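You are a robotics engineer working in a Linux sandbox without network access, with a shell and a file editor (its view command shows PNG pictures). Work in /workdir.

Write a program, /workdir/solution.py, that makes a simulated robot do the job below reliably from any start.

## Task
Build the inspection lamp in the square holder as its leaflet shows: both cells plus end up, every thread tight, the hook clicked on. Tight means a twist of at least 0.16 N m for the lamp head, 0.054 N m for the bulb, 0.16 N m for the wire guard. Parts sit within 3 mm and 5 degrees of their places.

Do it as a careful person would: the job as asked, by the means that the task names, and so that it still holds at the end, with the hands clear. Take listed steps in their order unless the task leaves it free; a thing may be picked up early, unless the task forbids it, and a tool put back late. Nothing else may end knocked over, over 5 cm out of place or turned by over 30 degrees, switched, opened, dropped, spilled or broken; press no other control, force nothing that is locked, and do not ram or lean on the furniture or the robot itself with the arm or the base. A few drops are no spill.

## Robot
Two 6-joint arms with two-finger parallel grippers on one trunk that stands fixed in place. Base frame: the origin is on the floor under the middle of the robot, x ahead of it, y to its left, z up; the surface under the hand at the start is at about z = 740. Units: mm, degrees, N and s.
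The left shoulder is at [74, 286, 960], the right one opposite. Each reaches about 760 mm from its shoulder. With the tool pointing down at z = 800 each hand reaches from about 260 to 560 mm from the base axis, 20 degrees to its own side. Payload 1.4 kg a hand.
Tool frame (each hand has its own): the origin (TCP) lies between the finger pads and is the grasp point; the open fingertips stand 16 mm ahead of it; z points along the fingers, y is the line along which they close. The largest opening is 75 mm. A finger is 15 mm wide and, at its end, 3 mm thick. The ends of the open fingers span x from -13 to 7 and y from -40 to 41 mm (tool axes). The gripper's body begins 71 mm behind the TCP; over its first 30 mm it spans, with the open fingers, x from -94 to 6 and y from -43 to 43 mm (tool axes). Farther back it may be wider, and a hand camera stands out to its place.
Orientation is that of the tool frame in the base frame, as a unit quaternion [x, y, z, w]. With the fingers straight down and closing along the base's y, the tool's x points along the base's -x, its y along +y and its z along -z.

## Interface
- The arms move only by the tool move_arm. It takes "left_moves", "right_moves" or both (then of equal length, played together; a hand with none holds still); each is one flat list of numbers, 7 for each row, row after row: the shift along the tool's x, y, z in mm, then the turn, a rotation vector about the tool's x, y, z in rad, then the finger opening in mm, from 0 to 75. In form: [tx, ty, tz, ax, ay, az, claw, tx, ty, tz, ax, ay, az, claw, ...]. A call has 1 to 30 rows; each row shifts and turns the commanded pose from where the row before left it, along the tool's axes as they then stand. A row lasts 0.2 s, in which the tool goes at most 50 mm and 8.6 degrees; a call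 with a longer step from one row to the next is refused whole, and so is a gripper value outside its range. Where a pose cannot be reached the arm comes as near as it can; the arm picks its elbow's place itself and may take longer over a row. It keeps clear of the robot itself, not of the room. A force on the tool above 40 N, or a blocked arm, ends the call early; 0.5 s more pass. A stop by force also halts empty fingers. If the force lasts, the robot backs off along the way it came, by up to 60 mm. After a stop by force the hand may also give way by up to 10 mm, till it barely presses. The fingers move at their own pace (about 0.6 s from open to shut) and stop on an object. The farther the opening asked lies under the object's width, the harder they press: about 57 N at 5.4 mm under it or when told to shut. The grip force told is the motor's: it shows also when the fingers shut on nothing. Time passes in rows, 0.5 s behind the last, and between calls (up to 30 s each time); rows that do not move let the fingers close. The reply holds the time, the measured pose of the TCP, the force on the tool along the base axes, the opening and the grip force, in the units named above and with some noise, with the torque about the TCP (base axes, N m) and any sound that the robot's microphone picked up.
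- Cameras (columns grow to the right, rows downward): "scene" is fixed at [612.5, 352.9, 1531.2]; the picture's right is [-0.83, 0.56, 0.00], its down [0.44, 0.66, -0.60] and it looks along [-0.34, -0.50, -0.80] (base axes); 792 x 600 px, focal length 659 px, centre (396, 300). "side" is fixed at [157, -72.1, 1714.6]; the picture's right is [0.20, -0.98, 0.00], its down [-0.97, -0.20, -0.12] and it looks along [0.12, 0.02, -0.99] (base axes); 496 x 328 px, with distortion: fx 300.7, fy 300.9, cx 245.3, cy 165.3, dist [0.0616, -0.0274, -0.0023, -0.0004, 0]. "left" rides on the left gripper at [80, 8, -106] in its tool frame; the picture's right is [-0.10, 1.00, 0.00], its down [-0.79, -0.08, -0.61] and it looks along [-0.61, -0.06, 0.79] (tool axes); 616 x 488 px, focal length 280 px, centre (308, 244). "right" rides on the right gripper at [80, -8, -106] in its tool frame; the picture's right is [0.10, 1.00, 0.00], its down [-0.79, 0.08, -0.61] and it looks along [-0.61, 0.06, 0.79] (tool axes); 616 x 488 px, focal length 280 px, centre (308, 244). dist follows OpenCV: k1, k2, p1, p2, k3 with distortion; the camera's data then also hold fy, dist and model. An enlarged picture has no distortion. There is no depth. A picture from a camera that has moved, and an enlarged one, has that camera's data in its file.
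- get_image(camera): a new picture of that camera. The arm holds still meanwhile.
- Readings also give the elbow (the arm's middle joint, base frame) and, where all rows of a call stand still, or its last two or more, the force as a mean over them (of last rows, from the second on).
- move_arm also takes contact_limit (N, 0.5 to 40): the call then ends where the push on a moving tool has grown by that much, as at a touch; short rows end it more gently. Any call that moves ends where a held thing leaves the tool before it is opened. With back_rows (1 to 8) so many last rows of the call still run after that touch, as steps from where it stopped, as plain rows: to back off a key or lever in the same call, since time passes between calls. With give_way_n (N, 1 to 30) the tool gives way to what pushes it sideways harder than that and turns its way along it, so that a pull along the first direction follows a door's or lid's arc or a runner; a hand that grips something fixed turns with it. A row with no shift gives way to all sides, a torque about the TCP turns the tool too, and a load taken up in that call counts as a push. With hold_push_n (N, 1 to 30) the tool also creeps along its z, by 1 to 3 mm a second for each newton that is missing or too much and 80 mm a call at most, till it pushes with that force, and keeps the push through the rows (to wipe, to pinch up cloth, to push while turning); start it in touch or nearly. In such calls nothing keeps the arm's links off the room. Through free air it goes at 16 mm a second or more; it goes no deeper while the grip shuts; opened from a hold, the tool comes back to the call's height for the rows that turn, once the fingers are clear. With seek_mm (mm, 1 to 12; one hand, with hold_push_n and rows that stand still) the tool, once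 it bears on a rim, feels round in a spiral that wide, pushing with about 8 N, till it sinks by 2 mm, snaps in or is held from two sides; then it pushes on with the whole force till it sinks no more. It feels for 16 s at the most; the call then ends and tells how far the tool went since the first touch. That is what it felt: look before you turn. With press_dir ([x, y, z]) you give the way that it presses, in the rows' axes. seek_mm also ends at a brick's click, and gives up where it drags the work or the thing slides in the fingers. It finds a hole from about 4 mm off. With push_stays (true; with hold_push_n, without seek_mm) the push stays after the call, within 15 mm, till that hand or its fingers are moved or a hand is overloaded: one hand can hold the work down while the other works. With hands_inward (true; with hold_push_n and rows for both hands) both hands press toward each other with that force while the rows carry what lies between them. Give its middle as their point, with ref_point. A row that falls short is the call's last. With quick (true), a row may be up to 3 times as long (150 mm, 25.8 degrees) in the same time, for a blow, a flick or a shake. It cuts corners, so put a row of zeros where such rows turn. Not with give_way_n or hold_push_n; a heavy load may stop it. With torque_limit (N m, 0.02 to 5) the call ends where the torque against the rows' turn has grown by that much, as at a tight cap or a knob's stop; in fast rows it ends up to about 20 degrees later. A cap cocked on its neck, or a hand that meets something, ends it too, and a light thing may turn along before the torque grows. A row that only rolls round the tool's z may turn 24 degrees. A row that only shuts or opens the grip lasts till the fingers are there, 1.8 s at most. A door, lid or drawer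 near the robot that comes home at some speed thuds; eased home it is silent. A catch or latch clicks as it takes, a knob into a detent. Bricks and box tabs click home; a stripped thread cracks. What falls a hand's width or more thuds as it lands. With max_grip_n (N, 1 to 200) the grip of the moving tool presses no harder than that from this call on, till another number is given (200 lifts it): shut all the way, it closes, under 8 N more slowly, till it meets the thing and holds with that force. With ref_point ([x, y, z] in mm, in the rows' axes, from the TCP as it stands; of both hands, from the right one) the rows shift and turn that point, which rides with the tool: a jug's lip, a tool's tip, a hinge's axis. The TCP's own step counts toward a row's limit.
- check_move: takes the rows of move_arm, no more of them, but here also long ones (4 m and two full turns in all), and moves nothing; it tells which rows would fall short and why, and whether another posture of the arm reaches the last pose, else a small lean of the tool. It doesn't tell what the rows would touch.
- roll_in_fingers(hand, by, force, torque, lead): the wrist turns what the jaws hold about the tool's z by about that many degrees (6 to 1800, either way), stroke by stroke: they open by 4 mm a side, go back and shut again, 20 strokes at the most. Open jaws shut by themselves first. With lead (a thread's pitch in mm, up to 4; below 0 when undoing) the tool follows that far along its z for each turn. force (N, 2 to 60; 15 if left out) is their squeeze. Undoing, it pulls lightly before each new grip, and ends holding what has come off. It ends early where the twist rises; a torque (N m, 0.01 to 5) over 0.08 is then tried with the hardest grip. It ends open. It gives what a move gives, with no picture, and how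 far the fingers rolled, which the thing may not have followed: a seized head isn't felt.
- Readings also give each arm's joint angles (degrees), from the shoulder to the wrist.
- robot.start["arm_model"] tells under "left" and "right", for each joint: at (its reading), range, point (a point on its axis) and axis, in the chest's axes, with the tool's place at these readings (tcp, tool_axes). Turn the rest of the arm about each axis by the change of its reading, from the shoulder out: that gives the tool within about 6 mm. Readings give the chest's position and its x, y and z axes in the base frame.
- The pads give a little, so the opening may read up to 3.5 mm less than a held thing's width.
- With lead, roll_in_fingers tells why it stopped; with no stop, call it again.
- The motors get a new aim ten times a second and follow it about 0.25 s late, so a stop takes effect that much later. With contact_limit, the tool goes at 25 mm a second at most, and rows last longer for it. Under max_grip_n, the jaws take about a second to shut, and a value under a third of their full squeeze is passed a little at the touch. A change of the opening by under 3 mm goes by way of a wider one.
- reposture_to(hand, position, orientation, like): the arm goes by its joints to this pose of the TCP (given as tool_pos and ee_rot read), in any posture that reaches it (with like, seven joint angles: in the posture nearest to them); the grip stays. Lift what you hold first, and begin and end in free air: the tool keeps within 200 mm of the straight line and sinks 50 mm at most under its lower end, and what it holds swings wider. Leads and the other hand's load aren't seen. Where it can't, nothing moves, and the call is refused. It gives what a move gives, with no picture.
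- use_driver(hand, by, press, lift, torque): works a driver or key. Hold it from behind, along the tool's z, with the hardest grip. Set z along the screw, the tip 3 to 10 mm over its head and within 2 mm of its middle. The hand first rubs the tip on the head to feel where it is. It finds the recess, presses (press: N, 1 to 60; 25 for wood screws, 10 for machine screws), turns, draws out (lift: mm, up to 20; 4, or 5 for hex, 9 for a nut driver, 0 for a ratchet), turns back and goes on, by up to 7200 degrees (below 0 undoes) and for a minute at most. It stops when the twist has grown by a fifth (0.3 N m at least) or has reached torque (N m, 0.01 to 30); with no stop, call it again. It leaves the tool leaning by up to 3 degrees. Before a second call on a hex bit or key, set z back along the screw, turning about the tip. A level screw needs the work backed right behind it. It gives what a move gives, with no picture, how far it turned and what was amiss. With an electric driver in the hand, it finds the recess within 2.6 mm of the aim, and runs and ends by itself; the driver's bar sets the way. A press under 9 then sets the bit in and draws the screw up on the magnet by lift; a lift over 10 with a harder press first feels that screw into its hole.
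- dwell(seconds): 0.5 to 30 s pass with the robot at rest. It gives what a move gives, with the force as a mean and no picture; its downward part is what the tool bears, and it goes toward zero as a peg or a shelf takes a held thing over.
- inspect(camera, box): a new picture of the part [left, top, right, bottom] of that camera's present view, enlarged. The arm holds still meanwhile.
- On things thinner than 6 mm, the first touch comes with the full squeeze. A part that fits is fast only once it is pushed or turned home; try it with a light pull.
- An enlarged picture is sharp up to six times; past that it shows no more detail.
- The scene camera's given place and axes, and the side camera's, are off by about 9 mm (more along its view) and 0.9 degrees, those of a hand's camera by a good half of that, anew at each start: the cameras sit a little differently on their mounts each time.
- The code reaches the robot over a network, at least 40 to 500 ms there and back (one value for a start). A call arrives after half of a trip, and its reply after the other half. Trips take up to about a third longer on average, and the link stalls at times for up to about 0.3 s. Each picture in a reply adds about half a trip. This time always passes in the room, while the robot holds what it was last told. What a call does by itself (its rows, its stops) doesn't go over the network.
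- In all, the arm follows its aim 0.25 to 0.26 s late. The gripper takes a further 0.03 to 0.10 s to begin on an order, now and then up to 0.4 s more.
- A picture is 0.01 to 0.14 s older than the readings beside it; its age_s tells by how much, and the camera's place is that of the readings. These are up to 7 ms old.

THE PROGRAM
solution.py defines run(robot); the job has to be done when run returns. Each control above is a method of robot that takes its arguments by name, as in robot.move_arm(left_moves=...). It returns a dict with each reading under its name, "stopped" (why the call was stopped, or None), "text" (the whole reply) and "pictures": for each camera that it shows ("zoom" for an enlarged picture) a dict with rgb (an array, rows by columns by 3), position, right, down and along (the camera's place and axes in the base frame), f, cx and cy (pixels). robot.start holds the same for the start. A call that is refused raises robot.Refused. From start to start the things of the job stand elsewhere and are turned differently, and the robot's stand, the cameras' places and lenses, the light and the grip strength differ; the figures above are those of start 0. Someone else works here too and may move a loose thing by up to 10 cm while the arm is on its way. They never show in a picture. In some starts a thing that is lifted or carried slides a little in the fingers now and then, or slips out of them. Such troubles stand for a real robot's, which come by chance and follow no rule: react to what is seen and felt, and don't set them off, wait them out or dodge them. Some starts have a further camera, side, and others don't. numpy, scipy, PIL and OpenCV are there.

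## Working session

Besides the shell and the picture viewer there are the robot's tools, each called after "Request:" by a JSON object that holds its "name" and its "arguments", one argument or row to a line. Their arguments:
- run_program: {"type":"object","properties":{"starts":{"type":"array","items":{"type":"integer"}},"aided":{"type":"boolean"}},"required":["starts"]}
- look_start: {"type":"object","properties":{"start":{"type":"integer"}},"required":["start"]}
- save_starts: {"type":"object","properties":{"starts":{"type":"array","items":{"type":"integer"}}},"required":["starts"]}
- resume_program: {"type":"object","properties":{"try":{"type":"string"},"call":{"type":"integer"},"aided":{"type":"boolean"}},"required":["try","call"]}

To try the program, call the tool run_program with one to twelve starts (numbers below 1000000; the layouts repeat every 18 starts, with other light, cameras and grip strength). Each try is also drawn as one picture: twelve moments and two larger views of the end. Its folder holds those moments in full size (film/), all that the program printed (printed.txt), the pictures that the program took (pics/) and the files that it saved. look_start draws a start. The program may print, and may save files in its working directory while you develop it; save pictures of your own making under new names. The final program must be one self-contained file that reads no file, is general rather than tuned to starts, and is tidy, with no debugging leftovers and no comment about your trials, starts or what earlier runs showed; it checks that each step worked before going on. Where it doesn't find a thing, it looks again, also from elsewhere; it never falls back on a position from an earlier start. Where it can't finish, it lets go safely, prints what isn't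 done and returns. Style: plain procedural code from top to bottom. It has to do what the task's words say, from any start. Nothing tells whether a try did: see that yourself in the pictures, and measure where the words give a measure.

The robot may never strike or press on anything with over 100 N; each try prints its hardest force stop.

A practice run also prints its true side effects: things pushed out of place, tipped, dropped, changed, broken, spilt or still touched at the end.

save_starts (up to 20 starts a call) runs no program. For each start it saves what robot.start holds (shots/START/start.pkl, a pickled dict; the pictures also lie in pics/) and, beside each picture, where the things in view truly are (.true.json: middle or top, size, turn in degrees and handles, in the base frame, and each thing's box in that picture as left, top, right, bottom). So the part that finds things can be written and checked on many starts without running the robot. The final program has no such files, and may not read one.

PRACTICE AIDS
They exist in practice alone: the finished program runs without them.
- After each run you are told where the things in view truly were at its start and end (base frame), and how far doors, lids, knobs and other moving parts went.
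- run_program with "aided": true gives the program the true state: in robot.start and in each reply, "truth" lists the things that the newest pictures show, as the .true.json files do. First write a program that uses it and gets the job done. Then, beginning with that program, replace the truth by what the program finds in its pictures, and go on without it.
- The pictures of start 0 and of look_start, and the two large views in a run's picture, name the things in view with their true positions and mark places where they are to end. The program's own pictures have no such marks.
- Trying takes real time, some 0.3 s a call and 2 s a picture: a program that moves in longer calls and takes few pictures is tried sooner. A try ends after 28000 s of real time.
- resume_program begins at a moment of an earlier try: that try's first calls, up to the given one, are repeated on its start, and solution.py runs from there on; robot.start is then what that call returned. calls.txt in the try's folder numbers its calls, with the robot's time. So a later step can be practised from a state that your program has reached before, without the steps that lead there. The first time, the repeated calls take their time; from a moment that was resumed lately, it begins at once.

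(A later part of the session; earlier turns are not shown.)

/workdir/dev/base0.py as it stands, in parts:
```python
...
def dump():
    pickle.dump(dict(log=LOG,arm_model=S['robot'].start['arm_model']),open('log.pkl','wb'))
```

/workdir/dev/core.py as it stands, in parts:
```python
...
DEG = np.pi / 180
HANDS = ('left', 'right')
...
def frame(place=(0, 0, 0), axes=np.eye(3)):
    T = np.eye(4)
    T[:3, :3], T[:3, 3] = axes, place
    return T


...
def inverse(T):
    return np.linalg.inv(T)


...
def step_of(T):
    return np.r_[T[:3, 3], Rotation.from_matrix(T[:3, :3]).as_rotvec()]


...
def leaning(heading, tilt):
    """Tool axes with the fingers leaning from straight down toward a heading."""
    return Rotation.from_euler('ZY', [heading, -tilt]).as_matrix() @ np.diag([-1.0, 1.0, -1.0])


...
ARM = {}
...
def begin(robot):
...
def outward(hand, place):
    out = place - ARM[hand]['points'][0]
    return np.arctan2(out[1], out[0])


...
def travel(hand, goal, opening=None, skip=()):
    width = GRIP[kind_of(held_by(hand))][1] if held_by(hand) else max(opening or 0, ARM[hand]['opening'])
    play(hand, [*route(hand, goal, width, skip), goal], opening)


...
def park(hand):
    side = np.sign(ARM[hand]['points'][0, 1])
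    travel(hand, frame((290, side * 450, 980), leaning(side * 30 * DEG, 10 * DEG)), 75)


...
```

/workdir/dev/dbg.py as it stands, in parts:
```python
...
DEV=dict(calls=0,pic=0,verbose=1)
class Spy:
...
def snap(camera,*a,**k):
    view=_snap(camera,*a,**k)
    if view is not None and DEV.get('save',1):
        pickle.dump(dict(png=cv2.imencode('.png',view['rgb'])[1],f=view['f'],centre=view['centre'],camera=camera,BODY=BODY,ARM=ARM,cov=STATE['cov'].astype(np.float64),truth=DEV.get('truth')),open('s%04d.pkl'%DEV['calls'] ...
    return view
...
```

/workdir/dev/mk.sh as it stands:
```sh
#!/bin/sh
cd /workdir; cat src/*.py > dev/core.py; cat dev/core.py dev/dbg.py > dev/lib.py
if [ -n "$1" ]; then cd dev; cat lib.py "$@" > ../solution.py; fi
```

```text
[45] right 60 50 x 244 model free -11 reserve 27 right hand would fall short: row 2 (row 2: the arm would meet the robot's body; short by 4.0 mm and 0.0 degrees; no clear posture reaches the last pos
[45] right 90 -10 x 226 model free 20 reserve 31 right hand would fall short: row 2 (row 2: the arm would meet the robot's body; short by 4.0 mm and 0.0 degrees; no clear posture reaches the last pos
[45] right 90 10 x 229 model free 22 reserve 58 right hand would fall short: row 2 (row 2: the arm would meet the robot's body; short by 3.0 mm and 0.0 degrees; another posture of the arm reaches th
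[45] right 90 30 x 226 model free 20 reserve 47 right hand would fall short: row 2 (row 2: the arm would meet the robot's body; short by 4.0 mm and 0.0 degrees; no clear posture reaches the last pos
[45] right 90 50 x 226 model free 19 reserve 30 right hand would fall short: row 2 (row 2: the arm would meet the robot's body; short by 4.0 mm and 0.0 degrees; no clear posture reaches the last pos
[45] right 130 -10 x 275 model free 23 reserve 39 right hand would fall short: row 2 (row 2: the arm would meet the robot's body; short by 4.0 mm and 0.0 degrees; no clear posture reaches the last pos
[45] right 130 10 x 260 model free 22 reserve 49 right hand would fall short: row 2 (row 2: the arm would meet the robot's body; short by 5.0 mm and 0.0 degrees; no clear posture reaches the last pos
[45] right 130 30 x 234 model free 15 reserve 46 right hand would fall short: row 2 (row 2: the arm would meet the robot's body; short by 3.0 mm and 0.0 degrees; no clear posture reaches the last pos
[45] right 130 50 x 212 model free 15 reserve 39 right hand would fall short: row 2 (row 2: the arm would meet the robot's body; short by 4.0 mm and 0.0 degrees; no clear posture reaches the last pos

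start 32: the program ran to its end; ended at 64 s after 301 calls; force stops 0; side effects: none; picture: runs/018_start32/film.png
truly, at the start (base frame, mm): lamp handle middle [535.0, -5.0, 794.0], turned -160.0 degrees; dry cell middle [389.0, 124.0, 765.0], turned 171.0 degrees; dry cell middle [495.0, 136.0, 765.0], turned 128.0 degrees; reflector middle [401.0, -81.0, 748.0], turned -158.0 degrees; lamp globe middle [241.0, -155.0, 774.0], turned 168.0 degrees; lamp head middle [476.0, 73.0, 758.0], turned -83.0 degrees; bulb middle [414.0, 219.0, 765.0], turned -133.0 degrees; wire guard middle [529.0, -115.0, 783.0], turned -152.0 degrees; swivel hook middle [327.0, 166.0, 767.0], turned 167.0 degrees; yellow patch lead middle [345.0, -407.0, 743.0]; red scrap tray middle [315.0, 400.0, 752.0], turned -87.0 degrees; yellow banana plug middle [491.0, -485.0, 747.0], turned 90.0 degrees; yellow banana plug middle [491.0, -329.0, 747.0], turned 90.0 degrees; blue banana plug middle [491.0, -532.0, 747.0], turned 90.0 degrees; stripped gear middle [465.0, 415.0, 754.0], turned -90.0 degrees; black thumb nut middle [415.0, 519.0, 876.0], turned -90.0 degrees
truly, at the end (base frame, mm): lamp handle middle [535.0, -5.0, 794.0], turned -160.0 degrees; dry cell middle [389.0, 124.0, 765.0], turned 171.0 degrees; dry cell middle [495.0, 136.0, 765.0], turned 128.0 degrees; reflector middle [401.0, -81.0, 748.0], turned -158.0 degrees; lamp globe middle [241.0, -155.0, 774.0], turned 168.0 degrees; lamp head middle [476.0, 73.0, 758.0], turned -83.0 degrees; bulb middle [414.0, 219.0, 765.0], turned -133.0 degrees; wire guard middle [529.0, -115.0, 783.0], turned -152.0 degrees; swivel hook middle [327.0, 166.0, 767.0], turned 167.0 degrees; black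 thumb nut middle [415.0, 519.0, 876.0], turned -90.0 degrees; gearbox cover middle [415.0, 580.0, 858.0], turned -90.0 degrees; red scrap tray middle [315.0, 400.0, 752.0], turned -87.0 degrees; yellow patch lead middle [345.0, -407.0, 743.0]; stripped gear middle [465.0, 415.0, 754.0], turned -90.0 degrees; yellow banana plug middle [491.0, -485.0, 747.0], turned 90.0 degrees; blue banana plug middle [491.0, -532.0, 747.0], turned 90.0 degrees
nt 6 at its end (1 is at the shoulder); short by 251.0 mm and 93.0 degrees; no clear posture reaches t
[45] right 60 -10 x 212 model free 8 reserve 30 right hand would fall short: row 2 (row 2: the arm would meet the robot's body; short by 4.0 mm and 0.0 degrees; no clear posture reaches the last pos
[45] right 60 10 x 222 model free -12 reserve 60 right hand would fall short: row 2 (row 2: the arm would meet the robot's body; short by 3.0 mm and 0.0 degrees; no clear posture reaches the last pos
[45] right 60 30 x 236 model free -12 reserve 46 right hand would fall short: row 2 (row 2: the arm would meet the robot's body; short by 3.0 mm and 0.0 degrees; no clear posture reaches the last pos
[45] right 60 50 x 242 model free -12 reserve 27 right hand would fall short: row 2 (row 2: the arm would meet the robot's body; short by 4.0 mm and 0.0 degrees; no clear posture reaches the last pos
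[45] right 90 -10 x 225 model free 19 reserve 31 right hand would fall short: row 2 (row 2: the arm would meet the robot's body; short by 4.0 mm and 0.0 degrees; no clear posture reaches the last pos
[45] right 90 10 x 226 model free 20 reserve 58 right hand would fall short: row 2 (row 2: the arm would meet the robot's body; short by 3.0 mm and 0.0 degrees; no clear posture reaches the last pos
[45] right 90 30 x 225 model free 19 reserve 47 right hand would fall short: row 2 (row 2: the arm would meet the robot's body; short by 4.0 mm and 0.0 degrees; no clear posture reaches the last pos
[45] right 90 50 x 225 model free 18 reserve 30 right hand would fall short: row 2 (row 2: the arm would meet the robot's body; short by 5.0 mm and 0.0 degrees; no clear posture reaches the last pos
[45] right 130 -10 x 274 model free 22 reserve 39 right hand would fall short: row 2 (row 2: the arm would meet the robot's body; short by 4.0 mm and 0.0 degrees; no clear posture reaches the last pos
[45] right 130 10 x 260 model free 22 reserve 49 right hand would fall short: row 2 (row 2: the arm would meet the robot's body; short by 3.0 mm and 0.0 degrees; no clear posture reaches the last pos
[45] right 130 30 x 232 model free 14 reserve 46 right hand would fall short: row 2 (row 2: the arm would meet the robot's body; short by 4.0 mm and 0.0 degrees; no clear posture reaches the last pos
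[45] right 130 50 x 210 model free 12 reserve 39 right hand would fall short: row 2 (row 2: the arm would meet the robot's body; short by 4.0 mm and 0.0 degrees; no clear posture reaches the last pos

start 33: the program ran to its end; ended at 77 s after 301 calls; force stops 0; side effects: none; picture: runs/018_start33/film.png
truly, at the start (base frame, mm): lamp handle middle [551.0, 5.0, 794.0], turned 76.0 degrees; dry cell middle [585.0, 99.0, 765.0], turned -141.0 degrees; dry cell middle [486.0, 78.0, 765.0], turned 158.0 degrees; reflector middle [380.0, -173.0, 748.0], turned -45.0 degrees; lamp globe middle [494.0, -212.0, 774.0], turned 38.0 degrees; lamp head middle [372.0, 173.0, 758.0], turned 0.0 degrees; bulb middle [365.0, -2.0, 765.0], turned -30.0 degrees; wire guard middle [583.0, -214.0, 783.0], turned -162.0 degrees; swivel hook middle [535.0, -115.0, 767.0], turned 99.0 degrees; red scrap tray middle [365.0, 350.0, 752.0], turned -87.0 degrees; yellow banana plug middle [541.0, -379.0, 747.0], turned 90.0 degrees; yellow patch lead middle [395.0, -457.0, 743.0]; black thumb nut middle [465.0, 469.0, 876.0], turned -90.0 degrees; stripped gear middle [515.0, 365.0, 754.0], turned -90.0 degrees; yellow banana plug middle [541.0, -535.0, 747.0], turned 90.0 degrees
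truly, at the end (base frame, mm): lamp handle middle [551.0, 5.0, 794.0], turned 76.0 degrees; dry cell middle [585.0, 99.0, 765.0], turned -141.0 degrees; dry cell middle [486.0, 78.0, 765.0], turned 158.0 degrees; reflector middle [380.0, -173.0, 748.0], turned -45.0 degrees; lamp globe middle [494.0, -212.0, 774.0], turned 38.0 degrees; lamp head middle [372.0, 173.0, 758.0], turned 0.0 degrees; bulb middle [365.0, -2.0, 765.0], turned -30.0 degrees; wire guard middle [583.0, -214.0, 783.0], turned -162.0 degrees; swivel hook middle [535.0, -115.0, 767.0], turned 99.0 degrees; black thumb nut middle [465.0, 469.0, 876.0], turned -90.0 degrees; gearbox cover middle [465.0, 530.0, 858.0], turned -90.0 degrees; yellow patch lead middle [395.0, -457.0, 743.0]; red scrap tray middle [365.0, 350.0, 752.0], turned -87.0 degrees; stripped gear middle [515.0, 365.0, 754.0], turned -90.0 degrees; yellow banana plug middle [541.0, -379.0, 747.0], turned 90.0 degrees; yellow banana plug middle [541.0, -535.0, 747.0], turned 90.0 degrees
nt 6 at its end (1 is at the shoulder); short by 251.0 mm and 93.0 degrees; no clear posture reaches t
[45] right 60 -10 x 212 model free 8 reserve 30 right hand would fall short: row 2 (row 2: the arm would meet the robot's body; short by 4.0 mm and 0.0 degrees; no clear posture reaches the last pos
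[45] right 60 10 x 222 model free -12 reserve 60 right hand would fall short: row 2 (row 2: the arm would meet the robot's body; short by 5.0 mm and 0.0 degrees; no clear posture reaches the last pos
[45] right 60 30 x 236 model free -12 reserve 46 right hand would fall short: row 2 (row 2: the arm would meet the robot's body; short by 3.0 mm and 0.0 degrees; no clear posture reaches the last pos
[45] right 60 50 x 242 model free -12 reserve 27 right hand would fall short: row 2 (row 2: the arm would meet the robot's body; short by 4.0 mm and 0.0 degrees; no clear posture reaches the last pos
[45] right 90 -10 x 225 model free 19 reserve 31 right hand would fall short: row 2 (row 2: the arm would meet the robot's body; short by 4.0 mm and 0.0 degrees; no clear posture reaches the last pos
[45] right 90 10 x 228 model free 21 reserve 58 right hand would fall short: row 2 (row 2: the arm would meet the robot's body; short by 3.0 mm and 0.0 degrees; another posture of the arm reaches th
[45] right 90 30 x 225 model free 19 reserve 47 right hand would fall short: row 2 (row 2: the arm would meet the robot's body; short by 4.0 mm and 0.0 degrees; no clear posture reaches the last pos
[45] right 90 50 x 225 model free 18 reserve 30 right hand would fall short: row 2 (row 2: the arm would meet the robot's body; short by 5.0 mm and 0.0 degrees; no clear posture reaches the last pos
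[45] right 130 -10 x 274 model free 22 reserve 39 right hand would fall short: row 2 (row 2: the arm would meet the robot's body; short by 4.0 mm and 0.0 degrees; no clear posture reaches the last pos
[45] right 130 10 x 260 model free 22 reserve 49 right hand would fall short: row 2 (row 2: the arm would meet the robot's body; short by 3.0 mm and 0.0 degrees; no clear posture reaches the last pos
[45] right 130 30 x 232 model free 14 reserve 46 right hand would fall short: row 2 (row 2: the arm would meet the robot's body; short by 4.0 mm and 0.0 degrees; no clear posture reaches the last pos
[45] right 130 50 x 211 model free 14 reserve 39 right hand would fall short: row 2 (row 2: the arm would meet the robot's body; short by 4.0 mm and 0.0 degrees; no clear posture reaches the last pos
```

```bash
cd /workdir/dev; echo "DEV['echo']=0" >> dbg.py; grep left ../runs/018_start21/log.txt | grep model | cut -c6-110 | sed 's/left hand would fall short: //'
cat > q8.py <<'E'
def run(robot):
    begin(Spy(robot));DEV['save']=0;res=[]
    for h in HANDS: park(h)
    for h,y in (('left',40),('right',20),('right',-200)):
        for z in (762,782):
          for sw in (-60,-30,0,30,60):
            for t in (-35,-20,-5,10):
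              def ok(x):
                hd=outward(h,np.array([200,y,0]))+sw*DEG
                T=frame((x,y,z),leaning(hd,t*DEG));A=ARM[h]['aim'];W=frame((290,y,800),leaning(hd,max(t,-5)*DEG));V=frame((330,y,900),leaning(outward(h,np.array([330,y,0])),.2))
                r=robot.check_move(**{h+'_moves':[float(v) for a,b in((A,V),(V,W),(W,T)) for v in [*step_of(inverse(a)@b),50]]})
                return 'every row is in reach' in r['text'],T,r['text']
              lo,hi=140,268
              for _ in range(6):
                m=(lo+hi)/2
                if ok(m)[0]: hi=m
                else: lo=m
              _,T,tx=ok(lo);res.append((h,y,z,sw,t,hi,T,tx))
    pickle.dump(res,open('res.pkl','wb'))
    for h,y in (('left',140),):
        travel(h,frame((300,y,990),leaning(-100*DEG,15*DEG)));snap(h)
    snap('scene')
E
./mk.sh q8.py
```

```text
left -60 -10 x 212 model free 8 reserve 39 row 2 (row 2: the arm would meet t
left -60 10 x 222 model free -12 reserve 53 row 2 (row 2: the arm would meet 
left -60 30 x 238 model free -11 reserve 33 row 2 (row 2: the arm would meet 
left -60 50 x 242 model free -12 reserve 15 row 2 (row 2: the arm would meet 
left -90 -10 x 226 model free 20 reserve 40 row 2 (row 2: the arm would meet 
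left -90 10 x 229 model free 22 reserve 54 row 2 (row 2: the arm would meet t
left -90 30 x 226 model free 20 reserve 35 row 2 (row 2: the arm would meet t
left -90 50 x 226 model free 19 reserve 20 row 2 (row 2: the arm would meet t
left -110 -10 x 258 model free 25 reserve 43 row 2 (row 2: the arm would meet
left -110 10 x 249 model free 23 reserve 57 row 2 (row 2: the arm would meet 
left -110 30 x 234 model free 18 reserve 42 row 2 (row 2: the arm would meet 
left -110 50 x 220 model free 16 reserve 30 row 2 (row 2: the arm would meet 
left -135 -10 x 279 model free 24 reserve 46 row 2 (row 2: the arm would meet
left -135 10 x 264 model free 24 reserve 39 row 2 (row 2: the arm would meet 
left -135 30 x 232 model free 14 reserve 33 row 2 (row 2: the arm would meet 
left -135 50 x 210 model free 15 reserve 24 row 2 (row 2: the arm would meet 
left -160 -10 x 310 model free 41 reserve 16 row 1, 2 (row 1: joint 6 at its 
left -160 10 x 310 model free 70 reserve 7 row 1, 2 (row 1: joint 6 at its en
left -160 30 x 310 model free 98 reserve -4 row 1, 2 (row 1: joint 6 at its e
left -160 50 x 310 model free 129 reserve -20 row 1, 2 (row 1: joint 6 at its
```

Request:
{"name": "run_program", "arguments": {
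  "starts": [2],
  "aided": true
}}

```text
start 2: the program ran to its end; ended at 264 s after 845 calls; force stops 0; side effects: none; picture: runs/019_start2/film.png
truly, at the start (base frame, mm): lamp handle middle [512.0, 73.0, 794.0], turned 173.0 degrees; dry cell middle [368.0, 212.0, 765.0], turned -126.0 degrees; dry cell middle [198.0, 49.0, 765.0], turned -1.0 degrees; reflector middle [414.0, 61.0, 748.0], turned 21.0 degrees; lamp globe middle [298.0, -37.0, 774.0], turned -79.0 degrees; lamp head middle [222.0, -28.0, 758.0], turned 168.0 degrees; bulb middle [376.0, -179.0, 765.0], turned -60.0 degrees; wire guard middle [460.0, -126.0, 783.0], turned -45.0 degrees; swivel hook middle [355.0, 92.0, 767.0], turned 71.0 degrees; red scrap tray middle [265.0, 300.0, 752.0], turned -87.0 degrees; stripped gear middle [415.0, 315.0, 754.0], turned -90.0 degrees; black thumb nut middle [365.0, 419.0, 876.0], turned -90.0 degrees; gearbox cover middle [365.0, 480.0, 858.0], turned -90.0 degrees; yellow banana plug middle [441.0, -429.0, 747.0], turned 90.0 degrees; lamp leaflet middle [671.0, -59.0, 873.0], turned -93.0 degrees; yellow patch lead middle [295.0, -507.0, 743.0]
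truly, at the end (base frame, mm): lamp handle middle [512.0, 73.0, 794.0], turned 173.0 degrees; dry cell middle [368.0, 212.0, 765.0], turned -126.0 degrees; dry cell middle [198.0, 49.0, 765.0], turned -1.0 degrees; reflector middle [414.0, 61.0, 748.0], turned 21.0 degrees; lamp globe middle [298.0, -37.0, 774.0], turned -79.0 degrees; lamp head middle [222.0, -28.0, 758.0], turned 168.0 degrees; bulb middle [376.0, -179.0, 765.0], turned -60.0 degrees; wire guard middle [460.0, -126.0, 783.0], turned -45.0 degrees; swivel hook middle [355.0, 92.0, 767.0], turned 71.0 degrees; yellow patch lead middle [295.0, -507.0, 743.0]; yellow banana plug middle [441.0, -429.0, 747.0], turned 90.0 degrees; black thumb nut middle [365.0, 419.0, 876.0], turned -90.0 degrees; yellow banana plug middle [441.0, -585.0, 747.0], turned 90.0 degrees; stripped gear middle [415.0, 315.0, 754.0], turned -90.0 degrees; blue banana plug middle [441.0, -632.0, 747.0], turned 90.0 degrees; gearbox cover middle [365.0, 480.0, 858.0], turned -90.0 degrees
```

```bash
cd /workdir; ls; wc -l src/* dev/*; cat src/a_geo.py src/b_kin.py src/c_shapes.py
```

```text
dev
pics
runs
shots
solution.py
src
start0
       87 src/a_geo.py
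       49 src/b_kin.py
      140 src/c_shapes.py
      127 src/d_filter.py
      165 src/e_vision.py
      161 src/g_plan.py
       84 src/h_move.py
      141 src/j_steps.py
       37 dev/base0.py
       34 dev/cal_004_start1.pkl
       44 dev/cal_004_start10.pkl
       36 dev/cal_004_start16.pkl
      954 dev/core.py
       67 dev/dbg.py
       15 dev/e1.py
       29 dev/e2.py
       21 dev/e3.py
       11 dev/e4.py
       51 dev/e5.py
       38 dev/e6.py
       23 dev/e7.py
       16 dev/e8.py
     5689 dev/ims.pkl
       31 dev/kin.py
      131 dev/kk.py
     1021 dev/lib.py
       18 dev/log.txt
       10 dev/m.py
        3 dev/mk.sh
       10 dev/mont.py
       44 dev/o1.txt
       44 dev/o2.txt
       44 dev/o3.txt
   705263 dev/obs.pkl
       35 dev/p1.py
        0 dev/par.json
       13 dev/plot.py
       32 dev/pp.py
       23 dev/q2.py
       14 dev/q3.py
       22 dev/q4.py
       46 dev/q5.py
       71 dev/q6.py
       45 dev/q7.py
       22 dev/q8.py
       80 dev/shapes0.py
       29 dev/shapes1.py
       17 dev/t1.py
       43 dev/t10.py
       45 dev/t11.py
       14 dev/t12.py
        7 dev/t13.py
       28 dev/t14.py
       32 dev/t2.py
       59 dev/t3.py
       21 dev/t4.py
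       36 dev/t5.py
       17 dev/t6.py
       10 dev/tab.py
      152 dev/vis.py
   715551 total
"""Builds the inspection lamp in its square holder.

The hands lean outward to reach the lamp, so the threads are turned by strokes of the whole arm.
One Kalman filter holds the errors of the arms and cameras and the poses of the parts; it is fed
by fitting the parts' outlines to enlarged pictures. Units are mm, rad and N.
"""
import cv2
import numpy as np
from scipy.sparse.csgraph import dijkstra
from scipy.spatial import ConvexHull
from scipy.spatial.transform import Rotation

DEG = np.pi / 180
HANDS = ('left', 'right')
TABLE = 740.0
UP = np.array([0.0, 0.0, 1.0])


class Trouble(Exception):
    """A step that did not work."""


# ---------------------------------------------------------------- frames

def unit(v):
    return v / np.linalg.norm(v, axis=-1, keepdims=True)


def frame(place=(0, 0, 0), axes=np.eye(3)):
    T = np.eye(4)
    T[:3, :3], T[:3, 3] = axes, place
    return T


def spin(angle):
    return Rotation.from_rotvec(UP * angle).as_matrix()


def carry(T, points):
    return np.asarray(points, float) @ T[:3, :3].T + T[:3, 3]


def inverse(T):
    return np.linalg.inv(T)


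def motion(step):
    """The frame that a shift and a rotation vector lead to."""
    return frame(step[:3], Rotation.from_rotvec(step[3:]).as_matrix())


def step_of(T):
    return np.r_[T[:3, 3], Rotation.from_matrix(T[:3, :3]).as_rotvec()]


def skew(v):
    return np.cross(np.eye(3), v)


def adjoint(T):
    R = T[:3, :3]
    return np.block([[R, skew(T[:3, 3]) @ R], [np.zeros((3, 3)), R]])


def leaning(heading, tilt):
    """Tool axes with the fingers leaning from straight down toward a heading."""
    return Rotation.from_euler('ZY', [heading, -tilt]).as_matrix() @ np.diag([-1.0, 1.0, -1.0])


def heading_of(T):
    return np.arctan2(-T[0, 1], T[1, 1])


def between(A, B, stride=25.0, turn=5 * DEG):
    """Poses on the straight way from A, which is left out, to B."""
    shift, swing = B[:3, 3] - A[:3, 3], step_of(inverse(A) @ B)[3:]
    n = int(max(1, np.ceil(np.linalg.norm(shift) / stride), np.ceil(np.linalg.norm(swing) / turn)))
    part = np.arange(1, n + 1)[:, None] / n
    poses = np.tile(A, (n, 1, 1))
    poses[:, :3, 3] += part * shift
    poses[:, :3, :3] = A[:3, :3] @ Rotation.from_rotvec(part * swing).as_matrix()
    return poses


def raised(T, height):
    return frame(UP * height) @ T


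# ---------------------------------------------------------------- arm kinematics

JOINTS = [0, 1, 3, 4, 5, 6]
ARM = {}


def learn_arms(start):
    chest = frame(start['chest position'], np.array(start['chest axes']).T)
    for hand in HANDS:
        model = start['arm_model'][hand]
        points = carry(chest, np.array(model['point'])[JOINTS])
        axes = unit(np.array(model['axis'])[JOINTS] @ chest[:3, :3].T)
        screws = np.zeros((6, 4, 4))
        screws[:, :3, :3], screws[:, :3, 3] = [skew(a) for a in axes], np.cross(points, axes)
        tool = frame(model['tcp'], Rotation.from_matrix(np.array(model['tool_axes']).T).as_matrix())
        ARM[hand] = dict(points=points, axes=axes, screws=screws, tool=chest @ tool,
                         zero=np.array(model['at'])[JOINTS] * DEG, range=np.array(model['range'])[JOINTS] * DEG)


def chain(hand, q):
    """The tool's pose, and a point on each joint's axis and that axis, for one posture or many."""
    arm = ARM[hand]
    T, points, axes = np.broadcast_to(np.eye(4), q.shape[:-1] + (4, 4)), [], []
    for j, K in enumerate(arm['screws']):
        points.append(T[..., :3, :3] @ arm['points'][j] + T[..., :3, 3])
        axes.append(T[..., :3, :3] @ arm['axes'][j])
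        angle = (q[..., j] - arm['zero'][j])[..., None, None]
        T = T @ (np.eye(4) + np.sin(angle) * K + (1 - np.cos(angle)) * (K @ K))
    return T @ arm['tool'], np.stack(points, -2), np.stack(axes, -2)


def postures(hand, poses):
    """Elbow-up joint angles for these tool poses, and whether each was found."""
    arm = ARM[hand]
    q = np.tile(np.array([0, 25, 95, 40, 90, 0]) * DEG, poses.shape[:-2] + (1,))
    out = poses[..., :3, 3] - arm['points'][0]
    q[..., 0] = np.arctan2(out[..., 1], out[..., 0]) * np.sign(arm['axes'][0][2])
    for _ in range(12):
        T, points, axes = chain(hand, q)
        swing = np.cross(T[..., :3, :3], poses[..., :3, :3], axis=-2).sum(-1) / 2
        miss = np.concatenate([(poses - T)[..., :3, 3] / 200, swing], -1)
        if np.abs(miss).max() < 1e-6:
            break
        J = np.concatenate([np.cross(axes, T[..., None, :3, 3] - points) / 200, axes], -1)
        step = np.linalg.solve(J @ J.swapaxes(-1, -2) + 1e-4 * np.eye(6), J @ miss[..., None])[..., 0]
        q = q + step / np.maximum(1, np.abs(step).max(-1, keepdims=True) / .5)
    return q, np.abs(miss).max(-1) < 1e-3


# ---------------------------------------------------------------- shapes

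def turned(section, rings=(), rough=0.04, clear=False):
    """A solid of revolution. Its (radius, height) section runs anticlockwise; rough is its doubt."""
    section, filled = np.array(section, float), np.zeros((1300, 400), np.uint8)
    if not clear:
        cv2.fillPoly(filled, [np.round(section * 10 + (0, 30)).astype(np.int32)], 1)
    return dict(section=section, rings=rings, rough=rough, filled=cv2.erode(filled, np.ones((5, 5), np.uint8)))


def hull(corners, lines=(), rough=0.15):
    return dict(planes=np.unique(ConvexHull(corners).equations.round(4), axis=0), lines=lines, rough=rough)


def block(x, y, low, high):
    c = np.array([(i, j, k) for i in (-x, x) for j in (-y, y) for k in (low, high)])
    return hull(c, [(c[i], c[i | bit]) for i in range(8) for bit in (1, 2, 4) if not i & bit])


def wire(path, radius, rough=0.3):
    return dict(path=np.array(path, float), radius=radius, rough=rough)


def arc(x, z, across, tall, first, last, n=9):
    return [(x + across * np.cos(a), z + tall * np.sin(a)) for a in np.linspace(first, last, n) * DEG]


def holder_walls():
    section = [(19.6, 4.7), (25.4, 4.7), (25.4, 28.7), (23.5, 28.7), (19.6, 23.0)]
    walls = []
    for k, half in enumerate((25.4, 19.6, 25.4, 19.6)):
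        a, b = (np.array([(x, y, z) for x, z in section]) @ spin(90 * DEG * k).T for y in (-half, half))
        walls.append(hull(np.r_[a, b], list(zip(a, b)) + ([] if k % 2 else [a[1:3], b[1:3]])))
    return walls


def fingers(opening):
    """Both fingers and the gripper's body, in the tool's frame."""
    rim = np.array(FINGER_RIM)
    plate = np.array([(7, 0, 16), (-8.5, 0, 16), (7, 2.5, 16), (-8.5, 2.5, 16), (7, 7.5, -11), (-28, 7.5, -11)])
    root = np.array([(7, 0, -8), (-27, 0, -8), (7, 7, -8), (7, 2, -62), (7, 27, -62), (-80, 2, -62), (-80, 27, -62)])
    solids = [hull([(x, y, z) for x in (-90, 7) for y in (-45, 45) for z in (-60, -92)]),
              hull([(x, y, z) for x in (-72, -16) for y in (-28, 28) for z in (-92, -200)])]
    for side in (-1, 1):
        line, tip, base = ((points + (0, opening / 2, 0)) * (1, side, 1) for points in (rim, plate, root))
        solids += [hull(tip), hull(base), wire(line, 0, 0.1)]
    return solids


FINGER_RIM = [(7, 20.6, -42), (7, 15.6, -30), (7, 7.7, -11.3), (7, 6.3, -4), (7, 4.5, 6), (6.5, 2.84, 16.9),
              (6.5, 0, 15.8), (-3.6, 0, 16), (-9.3, 0, 10.5), (-21.8, .25, -4.5), (-36, 1.4, -20)]

SHAPE = dict(
    holder=[block(31.6, 49.7, 0, 4.7)] + holder_walls(),
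    stand=[block(21.9, 28.0, 0, 20.6), wire([(x, y, 20.6) for x, y in arc(0, 0, 7.4, 7.4, 0, 360, 13)], 0)],
    handle=[block(18.85, 18.85, 1.5, 26.8),
            turned([(13.5, 26.8), (18.4, 26.8), (18.4, 99.2), (13.5, 99.2)], rough=0.3),
            turned([(13.53, 99.2), (16.19, 99.2), (16.19, 108.6), (13.53, 108.6)])],
    cell=[turned([(0, 0), (12, 0), (13.05, 1.05), (13.05, 47.8), (12, 48.85), (0, 48.85)],
                 [(13.05, 34), (10.43, 48.85)])],
    head=[turned([(0, 0), (25.7, 0), (25.7, 21.7), (0, 21.7)], rough=0.4),
          turned([(19.62, 21.7), (22.56, 21.7), (22.56, 28.6), (19.62, 28.6)]),
          turned([(7.11, 21.7), (9.53, 21.7), (9.53, 35.63), (7.11, 35.63)])],
    reflector=[turned([(10.24, 0), (16.04, 0), (16.04, 15.96), (15.09, 15.96), (10.24, 1)])],
    bulb=[turned([(0, 0), (3.8, 0), (6.78, 3.4), (6.78, 14.7), (7.8, 17.6), (10.8, 22.4), (12.47, 25.7)]
                 + arc(0, 40.2, 12.47, 10.3, 0, 90))],
    globe=[turned([(0, 0), (18.94, 0)] + arc(0, 51, 18.94, 18, 0, 90, 10), clear=True)],
    guard=[turned([(22.8, 0), (26.8, 0), (26.8, 18), (22.8, 18)], rough=0.3),
           turned([(0, 76.2), (10.84, 76.2), (10.84, 79.7), (3.92, 79.7), (3.92, 85.8), (2.9, 86.8), (0, 86.8)]),
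           wire([(x, y, 44.9) for x, y in arc(0, 0, 25.8, 25.8, 0, 360, 13)], 1.24, 0.5)]
    + [wire(np.array([(24.84, 0, 18), (24.84, 0, 59.85), (19, 0, 71.9), (10.9, 0, 76.4)]) @ spin(60 * DEG * k).T, 1.24)
       for k in range(6)],
    hook=[turned([(0, 0), (11, 0), (11.81, .8), (11.81, 16.6), (11, 17.36), (0, 17.36)]),
          wire([(0, 0, 17.4), (0, 0, 24.6)] + [(x, 0, z) for x, z in arc(0, 40.8, 11.96, 11.96, -50, 190)], 2.06)])


def dotted(a, b, spacing):
    a, b = np.asarray(a, float), np.asarray(b, float)
    n = max(1, round(np.linalg.norm(b - a) / spacing))
    return a + np.outer((np.arange(n) + .5) / n, b - a), np.tile(unit(b - a), (n, 1))


def edges_of(solid, eye, spacing):
    """The lines that a solid shows to an eye, each as points and tangents."""
    if 'lines' in solid:
        return [dotted(a, b, spacing) for a, b in solid['lines']]
    if 'path' in solid:
        sides = (-solid['radius'], solid['radius']) if solid['radius'] else (0,)
        pieces = [(a, b, unit(np.cross(b - a, eye - a))) for a, b in zip(solid['path'], solid['path'][1:])]
        return [dotted(a + s * out, b + s * out, spacing) for a, b, out in pieces for s in sides]
    section, after = solid['section'], np.roll(solid['section'], -1, 0)
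    distance, bearing = np.hypot(eye[0], eye[1]), np.arctan2(eye[1], eye[0])
    normals = unit(after - section)[:, ::-1] * (1, -1)
    lines, circles = [], [(r, z, None) for r, z in solid['rings']]
    for i, ((r, z), (next_r, next_z), (out, up)) in enumerate(zip(section, after, normals)):
        grazing = (r - up / out * (eye[2] - z)) / distance if out > 1e-6 else 1
        for a in (np.arccos(grazing) * np.array([1, -1]) + bearing if abs(grazing) < 1 else ()):
            u = np.array([np.cos(a), np.sin(a)])
            lines.append(dotted([*u * r, z], [*u * next_r, next_z], spacing))
        if r > 1e-6:
            circles.append((r, z, None if normals[i] @ normals[i - 1] < .5 else normals[[i - 1, i]]))
    for r, z, faces in circles:
        n = max(6, int(np.pi * r / spacing))
        for a in (np.arange(2 * n).reshape(2, n) + .5) * np.pi / n - np.pi / 2:
            if faces is not None:
                front = [out * (distance * np.cos(a) - r) + up * (eye[2] - z) > 0 for out, up in faces]
                a = a[front[0] != front[1]]
            c, s = np.cos(a + bearing), np.sin(a + bearing)
            lines.append((np.c_[r * c, r * s, 0 * c + z], np.c_[-s, c, 0 * c]))
    return lines


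def hides(solid, points, eye):
    """Which points a solid hides from the eye."""
    if 'planes' in solid:
        a, b = (p @ solid['planes'][:, :3].T + solid['planes'][:, 3] + .25 for p in (points, eye))
        crossing = a / (a - b + 1e-9)
        return np.where(a > b, crossing, 0).max(1, initial=0) < np.where(a < b, crossing, 1).min(1, initial=1)
    (_, low), (radius, high) = solid['section'].min(0), solid['section'].max(0)
    ray, reach = unit(eye - points), np.hypot(radius, (high - low) / 2)
    nearest = ((UP * (low + high) / 2 - points) * ray).sum(1)
    steps = np.maximum(nearest[:, None] + np.arange(-reach, reach, .7), 0)
    x, y, z = np.moveaxis(points[:, None] + ray[:, None] * steps[..., None], -1, 0)
    row, column = np.clip(z * 10 + 30.5, 0, 1299), np.minimum(np.hypot(x, y) * 10 + .5, 399)
    return solid['filled'][row.astype(int), column.astype(int)].any(1)


def outline(shape, T, spacing, others=()):
    """The edge points that a camera sees of a shape at T: place, tangent, line number and doubt."""
    eye = inverse(T)[:3, 3]
    lines = [(*line, solid['rough']) for solid in shape for line in edges_of(solid, eye, spacing)]
    dots = np.vstack([np.c_[p, t, np.tile((k, rough), (len(p), 1))] for k, (p, t, rough) in enumerate(lines)])
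    for solids, U in [(shape, T), *others]:
        back = inverse(U)
        for solid in solids:
            if 'path' not in solid:
                dots = dots[~hides(solid, carry(back @ T, dots[:, :3]), back[:3, 3])]
    return dots
```

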